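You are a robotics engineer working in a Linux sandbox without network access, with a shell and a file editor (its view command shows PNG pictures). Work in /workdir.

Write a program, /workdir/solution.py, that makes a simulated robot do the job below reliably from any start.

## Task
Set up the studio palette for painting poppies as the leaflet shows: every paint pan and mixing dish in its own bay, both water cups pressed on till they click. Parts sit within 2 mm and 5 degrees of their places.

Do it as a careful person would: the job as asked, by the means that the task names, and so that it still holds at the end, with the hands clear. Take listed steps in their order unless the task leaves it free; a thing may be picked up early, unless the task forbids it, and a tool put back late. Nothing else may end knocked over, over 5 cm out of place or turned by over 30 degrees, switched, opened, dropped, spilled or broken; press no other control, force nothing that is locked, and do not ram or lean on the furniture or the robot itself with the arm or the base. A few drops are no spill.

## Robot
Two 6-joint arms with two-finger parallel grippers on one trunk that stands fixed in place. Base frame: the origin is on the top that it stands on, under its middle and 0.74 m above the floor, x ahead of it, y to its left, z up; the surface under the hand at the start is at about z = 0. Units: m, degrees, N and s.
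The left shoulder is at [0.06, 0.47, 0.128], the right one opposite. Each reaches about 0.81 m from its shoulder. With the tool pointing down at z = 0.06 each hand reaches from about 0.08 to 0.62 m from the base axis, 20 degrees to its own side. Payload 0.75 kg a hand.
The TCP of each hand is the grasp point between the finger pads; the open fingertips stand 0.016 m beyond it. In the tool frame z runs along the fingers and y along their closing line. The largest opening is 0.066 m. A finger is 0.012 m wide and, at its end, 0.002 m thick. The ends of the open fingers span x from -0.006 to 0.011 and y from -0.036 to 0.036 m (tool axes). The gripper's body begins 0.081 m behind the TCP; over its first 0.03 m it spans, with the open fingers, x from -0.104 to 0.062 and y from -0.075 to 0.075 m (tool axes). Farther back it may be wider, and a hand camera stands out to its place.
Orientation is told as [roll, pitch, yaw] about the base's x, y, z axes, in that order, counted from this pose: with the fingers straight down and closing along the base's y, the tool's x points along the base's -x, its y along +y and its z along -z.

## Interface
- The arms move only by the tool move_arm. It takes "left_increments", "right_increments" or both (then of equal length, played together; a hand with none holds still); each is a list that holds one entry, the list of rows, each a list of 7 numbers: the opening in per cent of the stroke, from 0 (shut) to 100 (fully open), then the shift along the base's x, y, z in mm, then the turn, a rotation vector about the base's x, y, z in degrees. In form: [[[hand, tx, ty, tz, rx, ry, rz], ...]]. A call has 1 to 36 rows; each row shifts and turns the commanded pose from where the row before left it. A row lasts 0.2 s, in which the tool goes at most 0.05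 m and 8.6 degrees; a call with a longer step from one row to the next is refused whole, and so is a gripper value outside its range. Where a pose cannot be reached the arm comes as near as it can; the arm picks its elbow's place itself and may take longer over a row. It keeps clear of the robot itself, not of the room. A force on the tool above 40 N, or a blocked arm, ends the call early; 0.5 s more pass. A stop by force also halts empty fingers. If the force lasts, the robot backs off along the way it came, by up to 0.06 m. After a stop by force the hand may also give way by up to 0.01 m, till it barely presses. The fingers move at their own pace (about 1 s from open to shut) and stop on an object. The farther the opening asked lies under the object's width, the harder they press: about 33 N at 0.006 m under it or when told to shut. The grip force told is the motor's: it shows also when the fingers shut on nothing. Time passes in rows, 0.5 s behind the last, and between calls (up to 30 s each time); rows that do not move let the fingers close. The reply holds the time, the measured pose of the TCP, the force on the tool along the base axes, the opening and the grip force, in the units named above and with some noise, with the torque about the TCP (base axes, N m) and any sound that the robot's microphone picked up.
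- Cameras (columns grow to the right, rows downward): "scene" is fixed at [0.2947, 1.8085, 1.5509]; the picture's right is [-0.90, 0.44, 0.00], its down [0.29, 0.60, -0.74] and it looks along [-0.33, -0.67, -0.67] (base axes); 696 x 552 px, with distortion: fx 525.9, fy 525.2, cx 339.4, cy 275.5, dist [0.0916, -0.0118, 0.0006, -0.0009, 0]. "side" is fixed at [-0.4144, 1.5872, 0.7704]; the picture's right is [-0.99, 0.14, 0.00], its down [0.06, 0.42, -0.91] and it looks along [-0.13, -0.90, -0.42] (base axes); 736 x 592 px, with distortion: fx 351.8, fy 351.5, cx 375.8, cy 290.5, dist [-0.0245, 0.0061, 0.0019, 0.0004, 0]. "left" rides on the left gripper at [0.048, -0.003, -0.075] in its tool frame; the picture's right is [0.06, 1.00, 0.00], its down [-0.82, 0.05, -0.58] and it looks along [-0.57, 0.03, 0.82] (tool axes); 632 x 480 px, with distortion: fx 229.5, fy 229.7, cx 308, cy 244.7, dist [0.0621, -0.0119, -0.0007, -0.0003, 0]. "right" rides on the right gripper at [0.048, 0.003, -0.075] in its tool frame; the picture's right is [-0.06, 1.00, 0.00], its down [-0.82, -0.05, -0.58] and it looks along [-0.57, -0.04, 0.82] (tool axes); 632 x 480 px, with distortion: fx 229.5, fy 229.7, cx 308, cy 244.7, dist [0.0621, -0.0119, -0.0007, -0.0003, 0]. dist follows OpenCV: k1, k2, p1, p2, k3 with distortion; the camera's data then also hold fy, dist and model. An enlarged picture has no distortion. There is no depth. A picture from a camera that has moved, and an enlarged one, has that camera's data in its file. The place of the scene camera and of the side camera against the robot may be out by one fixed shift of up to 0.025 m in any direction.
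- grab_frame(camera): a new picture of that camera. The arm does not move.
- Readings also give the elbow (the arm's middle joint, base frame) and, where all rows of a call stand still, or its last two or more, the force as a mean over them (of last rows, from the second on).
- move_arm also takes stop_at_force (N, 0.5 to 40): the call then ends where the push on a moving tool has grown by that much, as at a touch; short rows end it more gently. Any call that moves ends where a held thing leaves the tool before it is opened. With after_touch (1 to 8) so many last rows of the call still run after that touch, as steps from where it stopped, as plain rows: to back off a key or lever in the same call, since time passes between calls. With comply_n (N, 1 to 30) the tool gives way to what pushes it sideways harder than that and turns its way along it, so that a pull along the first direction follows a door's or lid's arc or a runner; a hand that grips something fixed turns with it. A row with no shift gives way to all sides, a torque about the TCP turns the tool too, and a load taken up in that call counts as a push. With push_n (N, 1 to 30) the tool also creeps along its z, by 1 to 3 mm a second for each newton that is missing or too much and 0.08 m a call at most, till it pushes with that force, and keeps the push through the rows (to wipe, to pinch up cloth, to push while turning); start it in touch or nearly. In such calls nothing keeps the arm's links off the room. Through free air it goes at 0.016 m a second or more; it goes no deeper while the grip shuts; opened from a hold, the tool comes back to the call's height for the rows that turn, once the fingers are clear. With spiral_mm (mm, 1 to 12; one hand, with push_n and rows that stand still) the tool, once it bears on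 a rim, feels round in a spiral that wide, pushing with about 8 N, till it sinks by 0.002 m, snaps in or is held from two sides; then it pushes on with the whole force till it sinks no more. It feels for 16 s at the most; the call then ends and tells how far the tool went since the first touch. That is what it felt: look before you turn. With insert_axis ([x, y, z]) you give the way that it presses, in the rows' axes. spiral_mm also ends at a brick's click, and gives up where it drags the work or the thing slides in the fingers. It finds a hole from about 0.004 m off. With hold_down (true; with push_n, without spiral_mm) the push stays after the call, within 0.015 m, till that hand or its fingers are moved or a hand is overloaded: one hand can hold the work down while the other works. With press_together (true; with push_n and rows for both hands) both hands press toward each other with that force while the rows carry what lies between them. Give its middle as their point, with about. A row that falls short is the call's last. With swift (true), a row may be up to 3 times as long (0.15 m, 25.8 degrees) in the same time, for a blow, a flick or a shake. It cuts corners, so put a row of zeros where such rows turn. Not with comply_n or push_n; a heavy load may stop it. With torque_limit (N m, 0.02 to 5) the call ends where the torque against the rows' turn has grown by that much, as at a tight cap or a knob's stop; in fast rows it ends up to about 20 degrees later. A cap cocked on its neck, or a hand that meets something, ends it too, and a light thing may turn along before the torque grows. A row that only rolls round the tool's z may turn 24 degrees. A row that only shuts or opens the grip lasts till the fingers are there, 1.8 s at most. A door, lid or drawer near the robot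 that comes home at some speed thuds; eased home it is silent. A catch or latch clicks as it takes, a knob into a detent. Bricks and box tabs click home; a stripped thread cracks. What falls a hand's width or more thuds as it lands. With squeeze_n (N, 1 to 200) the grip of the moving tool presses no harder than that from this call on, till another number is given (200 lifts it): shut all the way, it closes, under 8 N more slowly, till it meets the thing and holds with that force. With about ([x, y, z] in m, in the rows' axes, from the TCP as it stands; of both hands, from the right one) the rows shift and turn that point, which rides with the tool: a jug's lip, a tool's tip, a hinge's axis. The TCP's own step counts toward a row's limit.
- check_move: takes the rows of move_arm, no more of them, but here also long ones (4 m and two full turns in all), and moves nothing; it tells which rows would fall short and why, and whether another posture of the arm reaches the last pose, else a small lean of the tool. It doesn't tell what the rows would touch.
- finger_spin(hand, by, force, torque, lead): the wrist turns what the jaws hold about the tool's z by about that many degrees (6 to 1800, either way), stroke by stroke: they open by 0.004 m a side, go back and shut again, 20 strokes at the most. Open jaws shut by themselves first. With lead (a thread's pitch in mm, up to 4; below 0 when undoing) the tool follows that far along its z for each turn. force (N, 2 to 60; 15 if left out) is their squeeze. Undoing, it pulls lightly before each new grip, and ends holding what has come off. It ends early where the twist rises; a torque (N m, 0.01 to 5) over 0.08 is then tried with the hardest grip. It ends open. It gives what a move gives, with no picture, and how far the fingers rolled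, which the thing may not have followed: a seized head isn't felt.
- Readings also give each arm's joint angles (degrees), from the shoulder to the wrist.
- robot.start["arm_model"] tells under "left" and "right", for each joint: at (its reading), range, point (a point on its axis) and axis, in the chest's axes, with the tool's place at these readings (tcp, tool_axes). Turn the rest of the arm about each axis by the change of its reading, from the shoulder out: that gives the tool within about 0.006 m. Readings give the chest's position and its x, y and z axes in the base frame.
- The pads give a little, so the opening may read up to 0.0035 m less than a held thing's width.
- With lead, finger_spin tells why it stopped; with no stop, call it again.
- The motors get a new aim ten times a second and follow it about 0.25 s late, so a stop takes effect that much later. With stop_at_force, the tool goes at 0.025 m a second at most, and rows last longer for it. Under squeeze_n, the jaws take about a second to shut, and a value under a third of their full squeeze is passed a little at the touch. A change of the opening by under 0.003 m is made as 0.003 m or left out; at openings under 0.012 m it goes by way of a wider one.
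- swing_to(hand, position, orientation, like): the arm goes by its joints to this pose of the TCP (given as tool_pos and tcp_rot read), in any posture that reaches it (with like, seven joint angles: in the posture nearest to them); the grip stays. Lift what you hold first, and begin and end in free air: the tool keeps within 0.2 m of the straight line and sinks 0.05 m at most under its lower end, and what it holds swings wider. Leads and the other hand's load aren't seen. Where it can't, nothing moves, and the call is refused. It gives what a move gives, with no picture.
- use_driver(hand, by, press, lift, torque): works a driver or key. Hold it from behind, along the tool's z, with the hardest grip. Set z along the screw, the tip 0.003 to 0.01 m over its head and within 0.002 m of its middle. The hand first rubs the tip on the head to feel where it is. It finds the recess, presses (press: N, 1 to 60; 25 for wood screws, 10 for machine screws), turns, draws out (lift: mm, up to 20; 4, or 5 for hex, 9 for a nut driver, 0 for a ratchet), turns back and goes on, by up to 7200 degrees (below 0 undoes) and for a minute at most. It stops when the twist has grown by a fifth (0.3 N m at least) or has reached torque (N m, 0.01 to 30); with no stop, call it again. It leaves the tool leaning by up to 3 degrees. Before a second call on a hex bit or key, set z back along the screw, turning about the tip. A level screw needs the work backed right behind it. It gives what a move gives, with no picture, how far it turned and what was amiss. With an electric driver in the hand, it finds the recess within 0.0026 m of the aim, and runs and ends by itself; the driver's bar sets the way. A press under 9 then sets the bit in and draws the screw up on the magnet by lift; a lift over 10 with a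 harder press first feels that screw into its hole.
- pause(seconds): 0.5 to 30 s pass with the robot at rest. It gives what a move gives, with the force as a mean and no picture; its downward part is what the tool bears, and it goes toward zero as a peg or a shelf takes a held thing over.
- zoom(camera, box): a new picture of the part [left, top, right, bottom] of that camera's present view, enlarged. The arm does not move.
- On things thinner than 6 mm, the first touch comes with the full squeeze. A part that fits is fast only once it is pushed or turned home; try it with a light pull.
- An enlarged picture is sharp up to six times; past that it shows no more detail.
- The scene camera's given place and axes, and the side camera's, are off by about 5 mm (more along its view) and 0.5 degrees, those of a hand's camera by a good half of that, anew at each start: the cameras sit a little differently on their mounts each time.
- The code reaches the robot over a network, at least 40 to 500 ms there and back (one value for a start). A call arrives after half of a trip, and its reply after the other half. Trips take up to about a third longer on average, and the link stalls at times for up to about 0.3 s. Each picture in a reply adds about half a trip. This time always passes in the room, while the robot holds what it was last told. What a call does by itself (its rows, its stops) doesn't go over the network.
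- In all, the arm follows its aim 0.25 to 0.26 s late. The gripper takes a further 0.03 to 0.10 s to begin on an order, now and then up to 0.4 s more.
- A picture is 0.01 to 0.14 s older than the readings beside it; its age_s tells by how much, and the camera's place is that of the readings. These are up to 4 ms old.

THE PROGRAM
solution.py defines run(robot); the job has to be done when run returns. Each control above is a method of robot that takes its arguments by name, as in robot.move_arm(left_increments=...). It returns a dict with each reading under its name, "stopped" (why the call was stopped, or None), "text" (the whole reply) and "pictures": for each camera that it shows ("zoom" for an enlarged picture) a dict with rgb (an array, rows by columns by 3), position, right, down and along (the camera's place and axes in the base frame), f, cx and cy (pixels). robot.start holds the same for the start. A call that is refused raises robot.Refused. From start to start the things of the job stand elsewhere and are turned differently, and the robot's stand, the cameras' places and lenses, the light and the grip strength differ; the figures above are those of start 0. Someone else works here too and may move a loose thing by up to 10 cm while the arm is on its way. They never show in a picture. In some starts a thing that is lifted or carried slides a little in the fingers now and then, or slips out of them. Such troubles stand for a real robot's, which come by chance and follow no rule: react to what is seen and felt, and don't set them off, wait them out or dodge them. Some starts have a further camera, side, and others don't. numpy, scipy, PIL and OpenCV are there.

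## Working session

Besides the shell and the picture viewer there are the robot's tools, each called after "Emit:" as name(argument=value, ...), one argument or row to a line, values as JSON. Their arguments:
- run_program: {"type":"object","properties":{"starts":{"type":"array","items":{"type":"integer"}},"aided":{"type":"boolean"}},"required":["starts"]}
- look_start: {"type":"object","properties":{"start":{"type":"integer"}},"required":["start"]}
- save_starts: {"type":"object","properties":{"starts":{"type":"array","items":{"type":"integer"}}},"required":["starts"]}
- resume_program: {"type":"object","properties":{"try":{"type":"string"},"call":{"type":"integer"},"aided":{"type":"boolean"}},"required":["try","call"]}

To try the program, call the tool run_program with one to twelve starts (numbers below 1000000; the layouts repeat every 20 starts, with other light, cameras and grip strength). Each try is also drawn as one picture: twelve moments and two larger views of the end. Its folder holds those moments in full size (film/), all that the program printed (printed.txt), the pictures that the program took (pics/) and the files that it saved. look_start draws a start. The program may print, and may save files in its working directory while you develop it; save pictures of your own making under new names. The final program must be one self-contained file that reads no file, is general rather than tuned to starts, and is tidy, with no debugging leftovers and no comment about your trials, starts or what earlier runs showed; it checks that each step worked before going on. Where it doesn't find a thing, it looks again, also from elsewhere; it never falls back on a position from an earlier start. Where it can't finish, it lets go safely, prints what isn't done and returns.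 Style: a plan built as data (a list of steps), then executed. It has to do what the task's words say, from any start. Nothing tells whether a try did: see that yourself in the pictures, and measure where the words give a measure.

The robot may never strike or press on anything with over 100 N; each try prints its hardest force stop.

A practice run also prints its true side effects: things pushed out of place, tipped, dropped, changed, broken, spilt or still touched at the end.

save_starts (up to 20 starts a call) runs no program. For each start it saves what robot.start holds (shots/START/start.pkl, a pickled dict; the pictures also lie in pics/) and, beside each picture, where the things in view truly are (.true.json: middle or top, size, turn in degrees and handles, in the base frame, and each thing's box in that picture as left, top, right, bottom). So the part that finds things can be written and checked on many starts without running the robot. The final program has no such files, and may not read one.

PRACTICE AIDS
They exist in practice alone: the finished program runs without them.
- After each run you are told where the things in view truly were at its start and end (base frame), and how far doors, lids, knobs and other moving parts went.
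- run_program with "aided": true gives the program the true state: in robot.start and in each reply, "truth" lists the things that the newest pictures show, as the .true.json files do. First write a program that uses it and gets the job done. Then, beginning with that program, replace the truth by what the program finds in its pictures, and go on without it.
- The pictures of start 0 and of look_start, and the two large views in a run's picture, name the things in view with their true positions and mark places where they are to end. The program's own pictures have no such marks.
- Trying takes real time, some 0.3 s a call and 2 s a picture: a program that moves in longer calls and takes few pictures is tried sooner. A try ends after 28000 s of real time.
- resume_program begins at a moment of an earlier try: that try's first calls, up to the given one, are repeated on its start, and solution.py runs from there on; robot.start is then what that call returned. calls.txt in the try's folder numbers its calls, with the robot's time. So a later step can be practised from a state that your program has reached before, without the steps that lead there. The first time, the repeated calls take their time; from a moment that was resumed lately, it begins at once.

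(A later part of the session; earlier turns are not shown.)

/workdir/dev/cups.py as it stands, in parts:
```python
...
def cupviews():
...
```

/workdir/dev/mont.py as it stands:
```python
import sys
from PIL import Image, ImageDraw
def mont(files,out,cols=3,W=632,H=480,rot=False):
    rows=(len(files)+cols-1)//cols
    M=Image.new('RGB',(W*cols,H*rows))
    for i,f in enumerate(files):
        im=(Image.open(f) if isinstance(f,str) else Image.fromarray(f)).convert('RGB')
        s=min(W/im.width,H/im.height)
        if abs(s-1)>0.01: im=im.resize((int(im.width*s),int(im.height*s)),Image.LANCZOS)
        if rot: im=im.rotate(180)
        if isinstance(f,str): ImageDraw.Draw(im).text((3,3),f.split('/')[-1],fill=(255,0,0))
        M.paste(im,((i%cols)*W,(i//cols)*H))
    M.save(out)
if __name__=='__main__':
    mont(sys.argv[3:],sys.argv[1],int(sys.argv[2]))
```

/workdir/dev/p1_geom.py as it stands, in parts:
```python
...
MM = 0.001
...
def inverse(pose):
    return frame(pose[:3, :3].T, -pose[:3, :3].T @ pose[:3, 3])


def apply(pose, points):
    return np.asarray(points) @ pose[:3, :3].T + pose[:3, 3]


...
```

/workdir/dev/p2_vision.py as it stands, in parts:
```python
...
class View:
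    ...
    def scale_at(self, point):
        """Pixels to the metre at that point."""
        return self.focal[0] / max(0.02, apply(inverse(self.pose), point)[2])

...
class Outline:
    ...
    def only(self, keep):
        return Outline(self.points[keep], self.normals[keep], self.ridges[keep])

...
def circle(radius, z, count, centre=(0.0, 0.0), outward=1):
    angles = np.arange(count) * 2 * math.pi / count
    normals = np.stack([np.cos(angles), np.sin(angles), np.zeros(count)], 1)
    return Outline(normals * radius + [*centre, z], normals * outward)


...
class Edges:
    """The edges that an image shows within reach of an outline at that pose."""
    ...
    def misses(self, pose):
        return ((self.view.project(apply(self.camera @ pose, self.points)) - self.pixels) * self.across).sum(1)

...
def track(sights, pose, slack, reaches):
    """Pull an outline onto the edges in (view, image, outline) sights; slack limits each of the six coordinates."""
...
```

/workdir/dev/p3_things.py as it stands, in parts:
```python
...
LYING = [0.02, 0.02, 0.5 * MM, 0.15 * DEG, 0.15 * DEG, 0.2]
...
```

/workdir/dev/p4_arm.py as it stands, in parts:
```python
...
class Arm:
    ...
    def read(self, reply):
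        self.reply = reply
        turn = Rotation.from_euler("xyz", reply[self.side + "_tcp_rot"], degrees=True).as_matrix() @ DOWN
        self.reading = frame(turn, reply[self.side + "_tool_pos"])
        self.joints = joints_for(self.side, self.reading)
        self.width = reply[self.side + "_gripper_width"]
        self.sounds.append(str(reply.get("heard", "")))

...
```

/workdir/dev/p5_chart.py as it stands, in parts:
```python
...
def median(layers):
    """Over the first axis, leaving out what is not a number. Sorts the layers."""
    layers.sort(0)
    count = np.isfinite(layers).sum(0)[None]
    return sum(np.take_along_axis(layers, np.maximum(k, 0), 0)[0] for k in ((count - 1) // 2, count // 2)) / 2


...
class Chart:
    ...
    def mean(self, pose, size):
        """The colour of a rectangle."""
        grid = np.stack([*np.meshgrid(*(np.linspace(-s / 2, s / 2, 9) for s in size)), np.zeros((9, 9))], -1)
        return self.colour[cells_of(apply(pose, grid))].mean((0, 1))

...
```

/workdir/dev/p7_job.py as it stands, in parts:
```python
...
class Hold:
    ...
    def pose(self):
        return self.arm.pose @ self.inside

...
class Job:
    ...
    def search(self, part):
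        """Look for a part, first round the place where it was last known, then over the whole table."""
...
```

```bash
cd /workdir; cat dev/hooks.py dev/lib.py dev/cups.py dev/t26.py dev/build.sh; ls dev runs
```

```text
# ---- development only
import resource, pickle, time, traceback, builtins
LOG = []; TRACE = []
np.set_printoptions(suppress=True, linewidth=200)
def fmt(x):
    if isinstance(x, (np.ndarray, list, tuple)) and len(x) and isinstance(x[0], (float, np.floating)): return '[' + ' '.join(f'{v:.1f}' for v in x) + ']'
    return f'{x:.2f}' if isinstance(x, (float, np.floating)) else str(x)
def trace(*a): TRACE.append(f'{S.get("robot").n if S.get("robot") else 0:4d} ' + ' '.join(map(fmt, a)))
def note(*a): trace(*a); print(TRACE[-1])
def mmdeg(M): return to_vector(M) / ([MM] * 3 + [DEG] * 3)
S = {}
class Logged:
    def __init__(s, robot):
        s._r = robot; s.start = robot.start; s.Refused = robot.Refused; s.truth = {}; s.n = 0; s.pics = 0; S['robot'] = s
        for t in robot.start.get('truth') or []: s.truth[t['name']] = t
    def __getattr__(s, name):
        def call(**k):
            r = getattr(s._r, name)(**k); s.n += 1; s.pics += len(r.get('pictures') or {}); s.last = r
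            LOG.append(dict(n=s.n, name=name, k=k, r={a: b for a, b in r.items() if a not in ('pictures', 'text')}))
            if r.get('stopped'): note('STOPPED', r['stopped'], r['text'][:300].replace('\n', ' | '))
            if r.get('heard'): trace('heard', r['heard'])
            return r
        return call
def wrapm(cls, name, after):
    f = getattr(cls, name)
    def g(self, *a, **k):
        r = f(self, *a, **k); after(self, r, *a, **k); return r
    setattr(cls, name, g)
def wrapf(name, after):
    f = globals()[name]
    def g(*a, **k):
        r = f(*a, **k); after(r, *a, **k); return r
    globals()[name] = g
def _look(arm, v, box=None):
    r = S['robot'].last; p = dict(list(r['pictures'].values())[0]); ok, j = cv2.imencode('.png', p['rgb']); p['rgb'] = j.tobytes(); job = S['job']
    v.n = S['robot'].n; st = traceback.extract_stack(limit=7)
    LOG.append(dict(name='view', n=v.n, pic=p, zoom=box is not None, side=arm.side, pose=v.pose, tool=v.tool, joints=v.joints, tint=arm.tint, by=[f.name for f in st], truth=r.get('truth'),
                    palette=job.palette, parts=[(q.pose, q.seated) for q in job.parts], hold=job.hold and (job.hold.part.name, job.hold.inside), cal=(arm.base, arm.errors, arm.mount, arm.camera)))
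wrapm(Arm, 'look', _look)
def _fit(part, f, views, guesses, slack, reaches):
    view = views[0]
    trace('   fit', part.name, f.count, f.share, mmdeg(inverse(guesses[0]) @ f.pose)); LOG.append(dict(name='fit', n=getattr(view, 'n', 0), part=part.name, pose=f.pose, share=f.share, guesses=guesses, slack=slack))
wrapm(Part, 'fit', _fit)
def _bring(h, r, *poses, **k):
    trace('   bring', (inverse(poses[-1]) @ h.pose)[:3, 3] / MM, mmdeg(inverse(poses[-1]) @ h.pose)[3:], 'z', h.pose[2, 3] / MM - h.part.floor / MM, 'F', np.array(h.arm.reply[h.arm.side + '_force']))
wrapm(Hold, 'bring', _bring)
wrapm(Hold, '__init__', lambda h, r, *a: trace('  held', mmdeg(h.grip.tool @ h.inside), 'w', h.arm.width / MM))
_check = Hold.check
def __check(h):
    a = h.inside; _check(h)
    if a is not h.inside: note('  SLID', h.part.name, mmdeg(inverse(a) @ h.inside), 'w', h.arm.width / MM)
Hold.check = __check
def _follow(a, r, path, rest=2, touching=False, load=0.0):
    e = a.pose[:3, 3] - a.tool(path[-1])[:3, 3]
    if load: trace('   load', load, e / MM, 'F', np.array(a.reply[a.side + '_force']), 'w', a.width / MM)
    elif not touching and np.linalg.norm(e) > 4 * MM: trace('   MISS', a.side, e / MM, (a.joints - path[-1]) / DEG)
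    elif not touching and S.get('all'): trace('     free', e / MM)
wrapm(Arm, 'follow', _follow)
wrapm(Arm, 'settle', lambda a, r, pose, *b: trace('   settle', r, (a.pose - pose)[:3, 3] / MM))
S['all'] = False
wrapm(Arm, 'calibrate', lambda a, r, sights, pal: len(sights) > 4 and trace('cal', a.side, len(sights), r[1], a.errors / DEG, mmdeg(r[0])))
wrapf('choose_grip', lambda r, part, *a: trace('grip', part.name, r[0].arm.side, r[0].tilt, r[0].width / MM, r[0].plain, mmdeg(r[1])))
_track = track
def track(sights, pose, slack, reaches):
    f = _track(sights, pose, slack, reaches)
    if traceback.extract_stack(limit=2)[0].name in ('watch_palette',): trace('   palette', f.count, f.share, mmdeg(inverse(pose) @ f.pose))
    return f
wrapm(Job, 'find_parts', lambda job, r, views, parts: trace('found', sum(p.sure for p in parts), 'of', len(parts), 'in', len(views), [p.name for p in parts if not p.sure]))
wrapm(Job, 'chart', lambda job, r, views: LOG.append(dict(name='fixed', fixed=job.fixed.astype(np.float16), palette=job.palette, parts=[q.pose for q in job.parts])))
_init = Job.__init__
def __init(self, robot): S['job'] = self; _init(self, robot)
Job.__init__ = __init
_trouble = Trouble.__init__
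def __trouble(self, text): _trouble(self, text); trace('TROUBLE', text)
Trouble.__init__ = __trouble
_run = run
def run(robot):
    robot = Logged(robot); t0 = time.time()
    try: _run(robot)
    except Exception: note(traceback.format_exc()[-900:])
    finally:
        note('END seated', sum(p.seated for p in S['job'].parts), 'pics', robot.pics, 't', robot.last.get('t'), 'real', time.time() - t0, 'MB', resource.getrusage(resource.RUSAGE_SELF).ru_maxrss // 1000, 'cpu', time.process_time())
        pickle.dump(LOG, open('log.pkl', 'wb')); open('trace.txt', 'w').write('\n'.join(TRACE) + '\n')
import sys,pickle,time,json,glob,os
exec(''.join(open(f).read() for f in sorted(glob.glob('/workdir/dev/p[0-9]_*.py'))))
np.set_printoptions(suppress=True,linewidth=250,precision=2)
sys.path.insert(0,'/workdir/dev')
from mont import mont
ALL=pickle.load(open('/workdir/dev/layouts.pkl','rb'))
def load(run): return pickle.load(open(f'/workdir/runs/{run}/log.pkl','rb'))
def tpose(n,name):
    t=[t for t in ALL[n%20] if t['name'].startswith(name)][0]; return level(*t['centre'][:2],t['yaw']*DEG)
def mmdeg(M): return to_vector(M)/([MM]*3+[DEG]*3)
def shots(run):
    L=load(run); out=[]
    for i,e in enumerate(L):
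        if e['name']=='note' and 'view' in e:
            k=i
            while 'pictures' not in L[k].get('r',{}) or not L[k]['r']['pictures']: k-=1
            v=View(list(L[k]['r']['pictures'].values())[0]); v.pose=e['view']; v.tool=e.get('tool'); e=dict(e); e['v']=v; e['run']=run; out.append(e)
    return out
def survey_views(run,kinds=('calib','survey')):
    L=load(run); cal={e['cal'][0]:e['cal'] for e in L if 'cal' in e}; pal=[e['pal'] for e in L if 'cal' in e][-1]; out=[]
    for e in shots(run):
        if e['what'] in kinds:
            s,base,err,mount,cam=cal[e['side']]; v=e['v']
            if 'joints' in e: v.tool=base@tool_at(s,e['joints']+err); v.pose=v.tool@cam@mount
            out.append(v)
    return out,pal
RUNS12=[f'012_start{n}' for n in (0,2,3,7,9,11,16,19)]
def prepared(run):
    V,pal=survey_views(run); L=load(run); sides=[e['side'] for e in shots(run) if e['what'] in('calib','survey')]
    for s in set(sides):
        W=[v for v,t in zip(V,sides) if t==s]; tint=table_tint(W)
        for v in W: v.tint=tint
    n=int(run.split('start')[1]); g=pal@inverse(tpose(n,'studio'))
    return V,pal,[(t['name'],g@level(*t['centre'][:2],t['yaw']*DEG)) for t in ALL[n%20]]
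def picture(ch): return np.ascontiguousarray((np.exp(ch.colour)*150*ch.valid[...,None]).clip(0,255).astype(np.uint8).transpose(1,0,2)[::-1,::-1])

def moves(run):
    """per side: list of (n, commanded joints per row, measured joints at the end, force)"""
    L=load(run); aim={}; out={'left':[],'right':[]}
    def reading(r,s): return frame(Rotation.from_euler('xyz',r[s+'_tcp_rot'],degrees=True).as_matrix()@DOWN,r[s+'_tool_pos'])
    for e in L:
        if e['name']=='swing_to':
            s=e['k']['hand']; aim[s]=frame(Rotation.from_euler('xyz',e['k']['orientation'],degrees=True).as_matrix()@DOWN,e['k']['position']); out[s].append((e['n'],np.array([joints_for(s,aim[s])]),joints_for(s,reading(e['r'],s)),e['r'][s+'_force'],e['r']['t']))
        if e['name']=='move_arm':
            s='left' if 'left_increments' in e['k'] else 'right'; Q=[]
            for row in e['k'][s+'_increments'][0]:
                aim[s]=frame(Rotation.from_rotvec(row[4:],degrees=True).as_matrix()@aim[s][:3,:3],aim[s][:3,3]+np.array(row[1:4])*MM); Q.append(joints_for(s,aim[s]))
            out[s].append((e['n'],np.array(Q),joints_for(s,reading(e['r'],s)),e['r'][s+'_force'],e['r']['t']))
            if e['r']['stopped']: aim[s]=reading(e['r'],s)
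    return out

def scatter(x,y,c=None,title='',W=320,H=260,lines=False):
    x,y=np.asarray(x,float),np.asarray(y,float); im=np.full((H,W,3),255,np.uint8)
    x0,x1,y0,y1=x.min(),x.max()+1e-9,min(y.min(),0),max(y.max(),0)+1e-9
    P=lambda a,b:(int(40+(a-x0)/(x1-x0)*(W-50)),int(H-20-(b-y0)/(y1-y0)*(H-45)))
    cv2.line(im,P(x0,0),P(x1,0),(150,150,150))
    for i in range(len(x)):
        k=0 if c is None else c[i]; cv2.circle(im,P(x[i],y[i]),3,(220,0,0) if k>.3 else (0,0,220) if k<-.3 else (120,120,120),-1)
        if lines and i: cv2.line(im,P(x[i-1],y[i-1]),P(x[i],y[i]),(180,180,180))
    T=lambda s,p:cv2.putText(im,s,p,cv2.FONT_HERSHEY_SIMPLEX,.4,(0,0,0),1,cv2.LINE_AA)
    T(title,(45,12)); T(f'{y1:.2f}',(0,28)); T(f'{y0:.2f}',(0,H-20)); T(f'{x0:.2f}',(35,H-5)); T(f'{x1:.2f}',(W-45,H-5))
    return im

def views_of(run):
    out={}
    for e in load(run):
        if e['name']=='view':
            p=dict(e['pic']); p['rgb']=cv2.imdecode(np.frombuffer(p['rgb'],np.uint8),1); v=View(p,masked=not e['zoom'])
            v.pose,v.tool,v.joints,v.tint,v.e=e['pose'],e['tool'],e['joints'],e['tint'],e; out[e['n']]=v
    return out
def view_of(L,n):
    e=[e for e in L if e['name']=='view' and e['n']==n][0]
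    p=dict(e['pic']); p['rgb']=cv2.imdecode(np.frombuffer(p['rgb'],np.uint8),1); v=View(p,masked=not e['zoom'])
    v.pose,v.tool,v.joints,v.tint,v.e=e['pose'],e['tool'],e['joints'],e['tint'],e; return v
def show(run,ns,path='v/a.png',cols=3,W=520,H=395,marks=True):
    L=load(run); ims=[]; P={p.name:p for p in leaflet_parts()}
    for n in ns:
        v=view_of(L,n); im=np.ascontiguousarray(v.rgb.astype(np.uint8))
        for f,c in zip([e for e in L if e['name']=='fit' and e['n']==n],((0,255,0),(255,0,255),(0,255,255))):
            for u in v.pixels(apply(f['pose'],P[f['part']].rim.points))[::2] if marks else []: cv2.circle(im,(int(u[0]*8),int(u[1]*8)),8,c,-1,cv2.LINE_AA,3)
        cv2.putText(im,f'{run} {n} {v.e["by"][-4]}',(5,18),cv2.FONT_HERSHEY_SIMPLEX,.6,(255,255,0),2); ims.append(im)
    mont(ims,path,cols,W=W,H=H)
exec(open('/workdir/dev/lib.py').read())
def cupviews():
    out=[]
    for run in ('018_start3','018_start10','018_start6','018_start8','017_start3'):
        L=load(run); fits={}
        for e in L:
            if e['name']=='fit' and 'cup' in e['part']: fits.setdefault(e['n'],e)
        for n,f in fits.items():
            v=view_of(L,n); by=v.e['by']; kind='check' if 'check' in by else 'hold' if '__init__' in by else 'inspect' if 'inspect' in by else 'hover'
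            if kind!='check': g=f['guesses'][0]; out.append((run,n,kind,v,level(g[0,3],g[1,3],0,round(g[2,3]/.013)*.013)))
    return out
exec(open('dev/cups.py').read())
C=cupviews(); print(len(C))
def toward(eye,o): return ((eye-o.points)*o.normals).sum(1)/np.linalg.norm(eye[:2])
def sights(v,g,P):
    eye=apply(inverse(g),v.pose[:3,3]); c=v.colour
    top,foot,inner=circle(P[0],P[1],90),circle(P[2],P[3],90),circle(P[4],P[5],90); t=toward(eye,top)
    return [(v,c[...,0].copy(),top.only(t<0)),(v,c[...,0].copy(),foot.only(t>.05)),(v,c[...,2].copy(),inner.only(t>-0.2)),(v,c[...,2].copy(),inner.only(t<=-0.2))]
P=np.array([21,37.2,20.5,.5,18.7,37.5])*MM; rows=[]
for run,n,kind,v,g in C:
    best=None
    for dx,dy in itertools.product((-3,0,3),repeat=2):
        S=sights(v,g@shift(dx*MM,dy*MM),P); f=track([S[0],S[2]],g@shift(dx*MM,dy*MM),[.02,.02,.3*MM,1e-4,1e-4,1e-4],[2*MM,MM,.6*MM])
        if best is None or f.share>best.share: best=f
    f=best; S=sights(v,f.pose,P); o=[]
    for s in S:
        e=Edges(*s,f.pose,1.2*MM)
        if len(e.points)<12: o.append('      -      '); continue
        m=-e.misses(f.pose)[e.strong]/v.scale_at(f.pose[:3,3])/MM; o.append(f'{np.median(m):5.2f}~{np.median(abs(m-np.median(m))):.2f}/{e.strong.mean():.1f}')
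    eye=apply(inverse(f.pose),v.pose[:3,3]); print(run,n,f'{kind:7s} obl {math.degrees(math.atan2(np.linalg.norm(eye[:2]),eye[2]-.038)):3.0f} {f.share:.2f} dz {(f.pose-g)[2,3]/MM:4.1f}',*o)
    if kind=='hold' and len(rows)<6:
        a=math.atan2(eye[1],eye[0])+np.linspace(-math.pi,math.pi,720); strips=[]
        for r0,z,lo,hi in ((0,.038,.017,.0225),(0,0,.017,.0225)):
            r=np.linspace(hi,lo,67)[:,None]; pts=np.stack([r*np.cos(a),r*np.sin(a),z+0*r*a],-1); im=sample(v.rgb,v.pixels(apply(f.pose,pts))); im=(255*(im/255)**.6).astype(np.uint8)
            for k in (18,30,42,54): im[k,::12]=(255,0,0)
            strips.append(im)
        rows.append(np.hstack(strips))
cv2.imwrite('v/a.png',cv2.resize(np.vstack(rows)[...,::-1],None,fx=1.05,fy=2))
#!/bin/sh
cd /workdir; cat dev/p[0-9]_*.py "$@" > solution.py; python3 -m py_compile solution.py; python3 -m pyflakes solution.py 2>/dev/null | head
dev:
005_start11.pkl
005_start6.pkl
005_start8.pkl
an2.py
an3.py
an4.py
an5.py
an6.py
base0.py
build.sh
cal2.py
cal_pal.py
charts.pkl
cups.py
e1.py
e10.py
e2.py
e3.py
e4.py
e5.py
e6.py
e7.py
e8.py
e9.py
ecommon.py
fixed.pkl
fric.pkl
hooks.py
laymap.py
layouts.pkl
lib.py
logwrap.py
mont.py
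offline.py
p1_geom.py
p2_vision.py
p3_things.py
p4_arm.py
p5_chart.py
p6_plan.py
p7_job.py
p8_run.py
palviews.pkl
sights_005_start11.pkl
sights_005_start6.pkl
sights_005_start8.pkl
sights_008_start8.pkl
t1.py
t10.py
t11.py
t12.py
t13.py
t14.py
t15.py
t16.py
t17.py
t18.py
t19.py
t2.py
t20.py
t21.py
t22.py
t23.py
t24.py
t25.py
t26.py
t3.py
t4.py
t5.py
t6.py
t7.py
t8.py
t9.py
vis0.py

runs:
002_start2
003_start0
004_start6
005_start11
005_start6
005_start8
006_start11
006_start6
006_start8
007_start11
007_start8
008_start8
009_start6
009_start8
010_start12
010_start13
010_start15
011_start8
011_start9
012_start0
012_start11
012_start16
012_start19
012_start2
012_start3
012_start7
012_start9
013_start7
014_start6
014_start8
015_start8
016_start3
016_start6
016_start8
017_start3
017_start6
017_start8
018_start10
018_start3
018_start6
018_start8
```

```bash
cd /workdir; cat > dev/t27.py <<'E'
exec(open('dev/cups.py').read())
C=cupviews()
ims=[]
for run,n,kind,v,g in C[:12]:
    im=np.ascontiguousarray(v.rgb.astype(np.uint8)); cv2.putText(im,f'{run} {n} {kind}',(5,18),cv2.FONT_HERSHEY_SIMPLEX,.6,(255,255,0),2); ims.append(im)
mont(ims,'v/a.png',4,W=400,H=304)
E
python3 dev/t27.py; grep -n -A40 "grip first water" runs/018_start6/trace.txt | cut -c1-150 | head -90
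```

```text
242: 345 grip first water cup left -12 42.00 True [604.0 270.0 0.0 0.0 0.0 120.0]
243- 348    fit first water cup 74 1.00 [-1.0 -2.6 -0.0 -0.0 -0.0 -0.5]
244- 349    settle True [-0.5 0.5 0.5]
245- 350    settle True [0.4 0.1 -0.6]
246- 352    fit first water cup 82 0.80 [0.4 0.6 0.0 0.0 -0.0 -0.1]
247- 352    fit first water cup 80 0.85 [-0.1 -0.0 0.6 0.0 0.0 -0.0]
248- 352   held [-1.1 1.0 1.5 -0.4 -0.0 -0.1] w 40.80
249- 356    fit first water cup 81 0.88 [0.1 -0.0 -0.3 0.0 0.0 0.0]
250- 356    fit first water cup 81 0.89 [-0.2 0.0 -0.2 0.0 0.5 -0.0]
251- 357    palette 332 0.86 [0.2 0.3 0.2 0.0 0.1 0.2]
252- 358    bring [0.9 -0.4 -0.9] [-0.2 -0.1 0.1] z 9.07 F [-0.2 -1.5 2.7]
253- 359    settle True [-0.5 0.3 -1.3]
254- 360    bring [-0.2 1.1 1.2] [0.2 -0.1 -0.1] z 1.24 F [0.9 -1.9 5.9]
255- 361    load 10 [-0.1 -0.1 -0.4] F [3.6 -5.1 15.6] w 40.60
256- 362    load 15 [-0.1 -0.1 -0.5] F [-0.5 -0.2 16.1] w 40.60
257- 363    load 20 [-0.6 -0.1 -0.6] F [9.4 -13.2 13.6] w 40.60
258- 364    load 25 [-1.0 0.5 -1.4] F [3.1 -3.9 14.7] w 40.60
259- 365 heard snap
260- 365    load 30 [-2.4 1.0 -3.7] F [7.7 -8.7 17.7] w 40.20
261- 369    palette 349 0.91 [-0.5 0.8 0.4 -0.0 0.2 0.4]
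262- 370    fit first water cup 81 1.00 [-0.3 -0.1 -0.0 0.0 0.0 -1.1]
263- 370 grip second water cup right 10 42.00 True [150.0 -222.0 0.0 0.0 0.0 165.0]
264- 373    fit second water cup 78 0.56 [4.1 -1.3 0.3 -0.0 -0.0 -13.7]
265- 373 TROUBLE the second water cup is not where it was
266- 381 found 1 of 1 in 4 []
267- 381 grip second water cup right 10 42.00 True [144.0 -220.0 0.0 0.0 0.0 165.0]
268- 383    fit second water cup 79 0.76 [-1.4 -0.9 -0.5 -0.1 -0.1 7.4]
269- 384    settle True [-0.1 0.6 0.7]
270- 385    settle True [0.9 0.3 0.9]
271- 387    fit second water cup 59 0.68 [-0.1 1.3 -0.1 0.0 -0.0 -1.2]
272- 387    fit second water cup 56 0.86 [-2.1 0.0 1.6 0.1 -0.0 0.0]
273- 387   held [0.4 -1.2 -0.6 0.1 -0.1 0.1] w 40.70
274- 390    fit second water cup 56 0.86 [0.1 -0.1 -0.0 0.1 -0.0 0.0]
275- 390    fit second water cup 57 0.86 [0.7 -0.0 0.4 -0.0 -4.1 0.0]
276- 391    palette 116 0.88 [-0.3 0.3 0.2 0.3 0.1 -0.2]
277- 392    bring [-0.4 -0.9 -0.3] [-0.2 -0.0 -0.3] z 9.71 F [1.3 1.3 4.1]
278- 395    settle True [-0.2 0.4 -1.3]
279- 396    bring [1.4 -0.5 1.0] [-0.0 -0.3 -0.4] z 1.04 F [2.2 3.6 7.6]
280- 397    load 10 [0.3 0.1 -0.2] F [4.2 6.0 16.9] w 40.30
281- 398    load 15 [0.2 -0.1 -1.4] F [-0.3 -0.9 17.3] w 40.20
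282- 399    load 20 [-0.2 -0.2 -1.5] F [-1.7 -2.0 13.4] w 40.10
```

View /workdir/v/a.png

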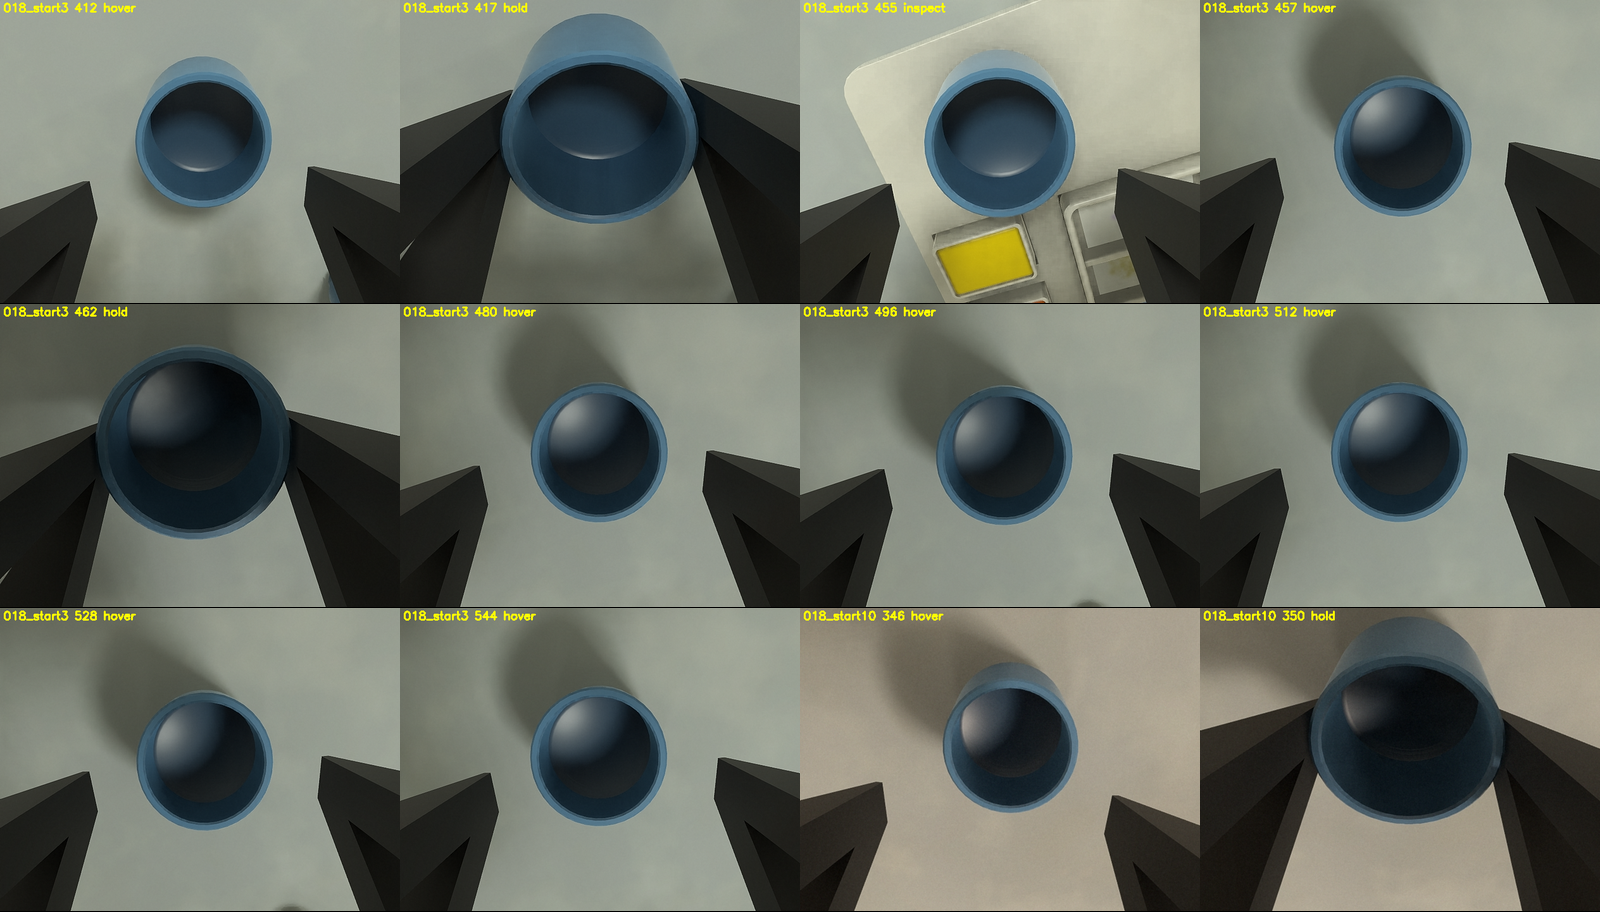

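```bash
cd /workdir; cat > dev/t28.py <<'E'
exec(open('dev/cups.py').read())
C=cupviews()
def toward(eye,o): return ((eye-o.points)*o.normals).sum(1)/np.linalg.norm(eye[:2])
def sights(v,g,P):
    eye=apply(inverse(g),v.pose[:3,3]); c=v.colour
    top,foot,inner=circle(P[0],P[1],90),circle(P[2],P[3],90),circle(P[4],P[5],90); t=toward(eye,top)
    return [(v,c[...,0].copy(),top.only(t<0)),(v,c[...,0].copy(),foot.only(t>.3)),(v,c[...,2].copy(),inner.only(t>-0.2)),(v,c[...,2].copy(),inner.only(t<=-0.2))]
P=np.array([21,37.2,19.2,.5,18.45,37.2])*MM; rows=[]
for run,n,kind,v,g in C:
    S=sights(v,g,P); G=[g]+search(v,S[0][1],S[0][2],g,(.014,.014),.7*MM,[0.],2)+search(v,S[2][1],circle(P[4],P[5],90),g,(.014,.014),.7*MM,[0.],2)
    F=[]
    for h in G:
        S=sights(v,h,P); F.append(track([S[0],S[2],S[3]],h,LYING,[1.5*MM,MM,.5*MM]))
    f=max(F,key=lambda f:f.share); S=sights(v,f.pose,P); o=[]
    for s in S:
        e=Edges(*s,f.pose,1.2*MM)
        if len(e.points)<12: o.append('      -       '); continue
        m=-e.misses(f.pose)[e.strong]/v.scale_at(f.pose[:3,3])/MM; o.append(f'{np.median(m):5.2f}~{np.median(abs(m-np.median(m))):.2f}/{e.strong.mean():.1f}')
    eye=apply(inverse(f.pose),v.pose[:3,3]); print(run[4:],n,f'{kind:7s} obl {math.degrees(math.atan2(np.linalg.norm(eye[:2]),eye[2]-.038)):3.0f}',np.array([x.share for x in F]),f'dz {(f.pose-g)[2,3]/MM:4.1f}',*o)
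E
python3 dev/t28.py 2>&1 | grep -v Warn
```

```text
start3 412 hover   obl  19 [0.97 0.39 0.97 0.8  0.45] dz  0.1  0.27~0.03/1.0  1.22~0.00/1.0  0.18~0.03/1.0  0.08~0.01/1.0
start3 417 hold    obl  30 [0.1  0.35 0.36 0.1  0.34] dz -0.0 -0.23~0.37/1.0 -0.41~0.48/0.9  0.16~0.50/0.8  0.04~0.75/0.5
start3 455 inspect obl  19 [0.97 0.39 0.15 0.98 0.12] dz  0.2  0.10~0.02/1.0  1.08~0.04/0.9  0.01~0.02/1.0 -0.04~0.02/1.0
start3 457 hover   obl  10 [0.27 0.02 0.25 0.83 0.32] dz -0.0  0.26~0.06/1.0       -         0.27~0.13/1.0  0.08~0.05/1.0
start3 462 hold    obl  16 [0.63 0.41 0.38 0.41 0.29] dz  0.1  0.25~0.23/1.0       -         1.10~0.08/0.8  0.02~0.14/0.9
start3 480 hover   obl  10 [0.49 0.67 0.28 0.72 0.34] dz  0.1  0.23~0.12/1.0       -         0.32~0.14/1.0  0.02~0.07/1.0
start3 496 hover   obl  10 [0.29 0.75 0.31 0.72 0.28] dz  0.1  0.21~0.10/1.0       -         0.28~0.37/1.0  0.02~0.06/1.0
start3 512 hover   obl   9 [0.97 0.94 0.27 0.68 0.3 ] dz  0.7  0.14~0.02/1.0       -         0.05~0.07/1.0  0.00~0.01/1.0
start3 528 hover   obl  10 [0.28 0.63 0.24 0.63 0.26] dz  0.1  0.24~0.16/1.0       -         0.47~0.58/1.0  0.01~0.10/1.0
start3 544 hover   obl  10 [0.78 0.63 0.25 0.72 0.24] dz -0.0  0.33~0.14/1.0       -         0.10~0.05/1.0  0.20~0.13/1.0
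start10 346 hover   obl  19 [0.48 0.93 0.34 0.93 0.34] dz -0.0 -0.02~0.02/1.0  1.04~0.11/1.0 -0.11~0.05/1.0 -0.11~0.01/1.0
start10 350 hold    obl  30 [0.85 0.36 0.56 0.84 0.41] dz -0.2 -0.09~0.06/1.0  0.41~0.16/1.0 -0.21~0.03/1.0 -0.15~0.03/1.0
start10 360 hover   obl  20 [0.99 0.99 0.14 0.99 0.25] dz -0.0  0.03~0.03/1.0  1.02~0.10/1.0 -0.08~0.03/1.0 -0.11~0.03/1.0
start10 364 hold    obl  32 [0.82 0.37 0.25 0.81 0.18] dz -0.1 -0.04~0.12/1.0  0.49~0.15/1.0 -0.10~0.03/1.0 -0.09~0.01/1.0
start10 378 inspect obl  18 [0.91 0.91 0.23 0.89 0.29] dz  0.1  0.14~0.02/1.0  1.24~0.04/0.3  0.09~0.04/1.0  0.02~0.02/1.0
start10 380 hover   obl  20 [0.99 0.99 0.24 0.98 0.25] dz  0.1  0.08~0.07/1.0  1.09~0.11/1.0  0.00~0.03/1.0 -0.03~0.02/1.0
start10 384 hold    obl  32 [0.88 0.42 0.33 0.88 0.4 ] dz  0.5  0.02~0.06/1.0  0.60~0.16/0.9  0.06~0.03/1.0  0.01~0.03/1.0
start10 396 inspect obl  20 [0.97 0.39 0.14 0.97 0.21] dz -0.0  0.19~0.03/1.0  1.09~0.07/0.6  0.07~0.03/1.0  0.02~0.01/1.0
start6 348 hover   obl   9 [0.39 0.91 0.25 0.9  0.37] dz  0.1  0.06~0.03/1.0       -        -0.05~0.03/1.0 -0.03~0.05/1.0
start6 352 hold    obl  14 [0.7  0.42 0.25 0.77 0.4 ] dz  0.0  0.22~0.07/1.0       -         0.10~0.02/1.0  0.09~0.06/1.0
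start6 370 inspect obl   9 [0.96 0.97 0.28 0.96 0.37] dz -0.0  0.12~0.02/1.0       -         0.01~0.03/1.0 -0.00~0.02/1.0
start6 373 hover   obl  28 [0.34 0.42 0.3  0.76 0.49] dz  0.1  0.17~0.18/1.0  0.36~0.05/1.0  0.10~0.17/1.0 -0.01~0.01/1.0
start6 383 hover   obl  26 [0.58 0.53 0.15 0.7  0.4 ] dz  0.1  0.16~0.15/1.0  0.35~0.18/1.0  0.05~0.15/1.0 -0.01~0.02/1.0
start6 387 hold    obl  43 [0.69 0.56 0.52 0.74 0.41] dz  0.0  0.22~0.31/0.9       -         0.26~0.06/1.0  0.12~0.03/1.0
start6 444 hover   obl  28 [1.   0.99 0.28 1.   0.49] dz  0.2  0.07~0.08/1.0  0.22~0.09/1.0  0.00~0.03/1.0 -0.01~0.02/1.0
start6 456 hover   obl  28 [0.99 1.   0.19 1.   0.45] dz  0.1  0.08~0.07/1.0  0.18~0.10/1.0 -0.01~0.04/1.0 -0.02~0.02/1.0
start6 460 hold    obl  45 [0.7  0.48 0.46 0.84 0.46] dz  0.0  0.29~0.10/1.0  0.64~0.07/1.0  0.26~0.03/1.0  0.18~0.05/1.0
start8 323 hover   obl  27 [1.   1.   0.21 1.   0.41] dz -0.0 -0.02~0.03/1.0  0.08~0.11/1.0 -0.09~0.03/1.0 -0.10~0.02/1.0
start8 327 hold    obl  44 [0.94 0.53 0.48 0.94 0.36] dz  0.1  0.09~0.07/1.0       -        -0.01~0.02/1.0 -0.03~0.03/1.0
start8 404 hover   obl  20 [0.98 0.99 0.48 0.99 0.26] dz -0.0  0.05~0.02/1.0  0.95~0.11/1.0 -0.03~0.02/1.0 -0.09~0.02/1.0
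start8 408 hold    obl  32 [0.85 0.33 0.37 0.85 0.26] dz  0.1  0.06~0.09/1.0  0.46~0.16/1.0 -0.01~0.03/1.0 -0.01~0.02/1.0
start8 439 inspect obl  20 [0.89 0.9  0.23 0.9  0.29] dz  0.1  0.11~0.02/1.0  1.09~0.12/0.3  0.07~0.05/1.0  0.02~0.03/1.0
start8 441 hover   obl  19 [0.29 0.47 1.   1.   0.25] dz  0.1  0.08~0.03/1.0  1.15~0.06/1.0 -0.00~0.03/1.0 -0.07~0.02/1.0
start8 445 hold    obl  32 [0.48 0.43 0.5  0.86 0.23] dz  0.1  0.10~0.08/1.0  0.56~0.15/1.0  0.05~0.02/1.0  0.02~0.02/1.0
start8 459 inspect obl  20 [0.99 0.44 0.99 0.99 0.41] dz  0.0  0.10~0.02/1.0  0.98~0.06/0.8  0.01~0.02/1.0 -0.05~0.02/1.0
start3 328 hover   obl  18 [0.85 0.48 0.85 0.   0.41] dz  0.1  0.33~0.03/1.0  1.22~0.00/1.0  0.22~0.03/1.0  0.13~0.02/1.0
start3 340 hover   obl  18 [0.91 0.43 0.14 0.89 0.43] dz  0.1  0.29~0.04/1.0  1.22~0.00/0.9  0.19~0.04/1.0  0.10~0.01/1.0
start3 344 hold    obl  29 [0.05 0.4  0.37 0.3  0.16] dz -0.0  0.01~0.40/1.0 -0.80~0.40/1.0  0.02~0.60/0.9 -0.24~0.74/0.5
start3 358 hover   obl  18 [0.97 0.43 0.97 0.97 0.47] dz  0.6  0.17~0.03/1.0  1.16~0.04/1.0  0.04~0.03/1.0  0.00~0.01/1.0
start3 362 hold    obl  31 [0.01 0.36 0.36 0.56 0.27] dz  1.2  0.17~0.06/1.0  0.63~0.16/1.0  0.17~0.04/1.0  0.07~0.02/1.0
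start3 376 hover   obl  18 [0.9  0.44 0.93 0.94 0.4 ] dz  0.1  0.30~0.04/1.0  1.21~0.00/0.9  0.19~0.03/1.0  0.11~0.01/1.0
start3 383 hold    obl  30 [0.77 0.36 0.36 0.38 0.3 ] dz  1.2  0.13~0.14/1.0  0.76~0.13/1.0  0.18~0.07/1.0 -0.01~0.04/1.0
start3 397 hover   obl  18 [0.87 0.42 0.91 0.36 0.47] dz  0.1  0.32~0.03/1.0  1.21~0.00/1.0  0.20~0.04/1.0  0.12~0.01/1.0
start3 409 hover   obl  17 [0.99 0.44 0.99 0.99 0.44] dz  0.1  0.24~0.03/1.0  1.22~0.00/0.9  0.14~0.03/1.0  0.06~0.02/1.0
start3 413 hold    obl  30 [0.56 0.35 0.3  0.23 0.28] dz  0.2  0.26~0.09/0.9  1.16~0.05/0.9  0.67~0.08/1.0  0.16~0.07/1.0
```

```bash
cd /workdir; sed -i 's/P=np.array(\[21,37.2,19.2,.5,18.45,37.2\])/P=np.array([21,37.2,21,6.5,18.4,37.2])/; s/h,LYING,\[1.5/h,[.02,.02,2*MM,1e-3,1e-3,1e-4],[1.5/' dev/t28.py; python3 dev/t28.py 2>&1 | grep -v Warn
```

```text
start3 412 hover   obl  19 [1.   0.39 1.   1.   0.45] dz  1.3  0.04~0.03/1.0 -0.25~0.03/1.0  0.00~0.02/1.0 -0.04~0.01/1.0
start3 417 hold    obl  31 [0.86 0.36 0.32 0.86 0.33] dz  1.6  0.04~0.08/1.0 -0.39~0.04/1.0 -0.00~0.03/1.0 -0.01~0.02/1.0
start3 455 inspect obl  19 [0.97 0.43 0.14 0.97 0.19] dz  0.5  0.03~0.02/1.0 -0.18~0.05/1.0 -0.01~0.02/1.0 -0.02~0.02/1.0
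start3 457 hover   obl  10 [0.33 0.95 0.26 0.95 0.3 ] dz  1.4  0.03~0.02/1.0       -        -0.02~0.12/1.0 -0.03~0.02/1.0
start3 462 hold    obl  15 [0.77 0.38 0.38 0.44 0.27] dz  1.7  0.03~0.03/1.0       -        -0.05~0.31/1.0 -0.01~0.03/1.0
start3 480 hover   obl  10 [0.41 0.95 0.26 0.95 0.34] dz  1.4  0.02~0.02/1.0       -        -0.01~0.09/1.0 -0.03~0.02/1.0
start3 496 hover   obl  10 [0.29 0.89 0.32 0.89 0.28] dz  1.3  0.02~0.02/1.0       -        -0.02~0.27/1.0 -0.02~0.02/1.0
start3 512 hover   obl   9 [0.45 0.97 0.31 0.96 0.3 ] dz  1.3  0.02~0.02/1.0       -        -0.01~0.06/1.0 -0.03~0.02/1.0
start3 528 hover   obl  10 [0.25 0.9  0.24 0.9  0.22] dz  1.7  0.02~0.01/1.0       -        -0.02~0.66/1.0 -0.02~0.02/1.0
start3 544 hover   obl  10 [0.36 0.98 0.26 0.98 0.23] dz  1.4  0.03~0.02/1.0       -        -0.01~0.05/1.0 -0.03~0.02/1.0
start10 346 hover   obl  18 [0.46 0.93 0.34 0.93 0.32] dz -0.3  0.03~0.02/1.0 -0.14~0.03/1.0 -0.02~0.05/1.0 -0.02~0.01/1.0
start10 350 hold    obl  30 [0.84 0.43 0.46 0.84 0.47] dz -0.5  0.01~0.05/1.0 -0.24~0.02/1.0 -0.02~0.03/1.0  0.01~0.02/1.0
start10 360 hover   obl  20 [1.   1.   0.13 1.   0.26] dz -0.1  0.05~0.03/1.0 -0.03~0.03/1.0 -0.02~0.02/1.0 -0.04~0.03/1.0
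start10 364 hold    obl  32 [0.81 0.34 0.29 0.8  0.18] dz -0.2  0.01~0.11/1.0 -0.13~0.04/1.0  0.00~0.03/1.0  0.01~0.02/1.0
start10 378 inspect obl  18 [0.91 0.91 0.23 0.91 0.26] dz  0.8  0.02~0.02/1.0  0.59~0.17/0.8 -0.00~0.04/1.0 -0.02~0.02/1.0
start10 380 hover   obl  20 [0.98 0.98 0.26 0.98 0.26] dz  0.4  0.03~0.06/1.0 -0.14~0.04/1.0 -0.01~0.03/1.0 -0.01~0.03/1.0
start10 384 hold    obl  32 [0.87 0.4  0.33 0.87 0.36] dz  0.8 -0.00~0.09/1.0 -0.25~0.05/1.0 -0.01~0.03/1.0  0.02~0.02/1.0
start10 396 inspect obl  20 [0.97 0.39 0.2  0.97 0.23] dz  0.7  0.04~0.03/1.0 -0.19~0.09/0.8 -0.01~0.03/1.0 -0.04~0.02/1.0
start6 348 hover   obl   9 [0.37 0.91 0.25 0.91 0.3 ] dz  0.3  0.03~0.02/1.0       -        -0.04~0.03/1.0  0.00~0.05/1.0
start6 352 hold    obl  14 [0.87 0.45 0.29 0.86 0.4 ] dz  0.6  0.03~0.03/1.0       -        -0.05~0.04/1.0  0.01~0.06/1.0
start6 370 inspect obl   9 [0.96 0.96 0.29 0.96 0.33] dz  0.5  0.02~0.02/1.0       -        -0.01~0.03/1.0 -0.03~0.02/1.0
start6 373 hover   obl  28 [0.34 0.43 0.28 0.91 0.5 ] dz  1.1  0.02~0.14/1.0 -0.26~0.16/1.0 -0.12~0.18/1.0 -0.05~0.03/1.0
start6 383 hover   obl  26 [0.48 0.54 0.15 0.9  0.37] dz  0.8  0.05~0.09/1.0 -0.31~0.09/1.0  0.01~0.17/1.0 -0.05~0.02/1.0
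start6 387 hold    obl  43 [0.67 0.48 0.49 0.86 0.48] dz  0.9  0.04~0.13/1.0       -        -0.00~0.06/1.0 -0.03~0.02/1.0
start6 444 hover   obl  28 [1.   1.   0.22 1.   0.47] dz  0.5  0.03~0.06/1.0 -0.18~0.09/1.0 -0.01~0.03/1.0 -0.00~0.02/1.0
start6 456 hover   obl  28 [1.   1.   0.18 1.   0.48] dz  0.4  0.03~0.06/1.0 -0.23~0.06/1.0 -0.02~0.04/1.0 -0.01~0.02/1.0
start6 460 hold    obl  45 [0.9  0.46 0.48 0.9  0.46] dz  0.9  0.10~0.12/1.0  0.49~0.27/0.9 -0.01~0.03/1.0 -0.01~0.03/1.0
start8 323 hover   obl  27 [1.   1.   0.2  1.   0.38] dz -0.2  0.01~0.03/1.0 -0.27~0.06/1.0 -0.01~0.02/1.0 -0.01~0.01/1.0
start8 327 hold    obl  44 [0.94 0.47 0.46 0.94 0.34] dz  0.3  0.07~0.06/1.0       -         0.00~0.03/1.0 -0.02~0.04/1.0
start8 404 hover   obl  20 [0.98 0.98 0.4  0.98 0.29] dz  0.1  0.03~0.02/1.0 -0.12~0.02/1.0 -0.01~0.02/1.0 -0.04~0.01/1.0
start8 408 hold    obl  32 [0.84 0.31 0.36 0.84 0.25] dz  0.3  0.02~0.08/1.0 -0.25~0.04/1.0 -0.01~0.03/1.0  0.00~0.02/1.0
start8 439 inspect obl  20 [0.89 0.89 0.23 0.89 0.29] dz  0.6  0.02~0.02/1.0  0.50~0.27/0.9 -0.00~0.03/1.0 -0.00~0.02/1.0
start8 441 hover   obl  19 [0.25 0.41 1.   1.   0.26] dz  0.4  0.03~0.02/1.0 -0.13~0.02/1.0 -0.01~0.02/1.0 -0.04~0.01/1.0
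start8 445 hold    obl  32 [0.43 0.42 0.47 0.85 0.25] dz  0.5  0.02~0.09/1.0 -0.29~0.04/1.0  0.00~0.02/1.0  0.00~0.02/1.0
start8 459 inspect obl  20 [0.99 0.43 0.99 0.99 0.42] dz  0.4  0.03~0.02/1.0 -0.19~0.11/1.0 -0.01~0.02/1.0 -0.04~0.02/1.0
start3 328 hover   obl  18 [1.   0.38 1.   1.   0.46] dz  1.6  0.05~0.04/1.0 -0.23~0.02/1.0 -0.00~0.02/1.0 -0.04~0.02/1.0
start3 340 hover   obl  18 [0.99 0.38 0.17 0.99 0.43] dz  1.4  0.05~0.04/1.0 -0.24~0.02/1.0 -0.00~0.03/1.0 -0.04~0.02/1.0
start3 344 hold    obl  30 [0.85 0.35 0.38 0.85 0.17] dz  1.8  0.03~0.05/1.0 -0.38~0.04/1.0 -0.00~0.02/1.0 -0.01~0.02/1.0
start3 358 hover   obl  18 [1.   0.41 1.   1.   0.44] dz  1.3  0.04~0.03/1.0 -0.23~0.03/1.0 -0.00~0.03/1.0 -0.05~0.02/1.0
start3 362 hold    obl  31 [0.87 0.42 0.35 0.88 0.25] dz  1.8  0.03~0.05/1.0 -0.37~0.04/1.0 -0.01~0.03/1.0 -0.01~0.02/1.0
start3 376 hover   obl  18 [1.   0.38 1.   1.   0.39] dz  1.5  0.04~0.03/1.0 -0.22~0.02/1.0  0.00~0.03/1.0 -0.05~0.02/1.0
start3 383 hold    obl  30 [0.85 0.4  0.39 0.85 0.28] dz  1.7  0.03~0.07/1.0 -0.35~0.04/1.0 -0.00~0.03/1.0 -0.01~0.01/1.0
start3 397 hover   obl  18 [1.   0.38 1.   1.   0.48] dz  1.6  0.05~0.04/1.0 -0.23~0.03/1.0 -0.00~0.03/1.0 -0.04~0.01/1.0
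start3 409 hover   obl  17 [1.   0.38 1.   1.   0.46] dz  1.2  0.05~0.04/1.0 -0.20~0.02/1.0 -0.01~0.03/1.0 -0.05~0.02/1.0
start3 413 hold    obl  30 [0.87 0.31 0.29 0.87 0.3 ] dz  1.6  0.03~0.07/1.0 -0.37~0.05/1.0 -0.01~0.03/1.0 -0.01~0.02/1.0
```

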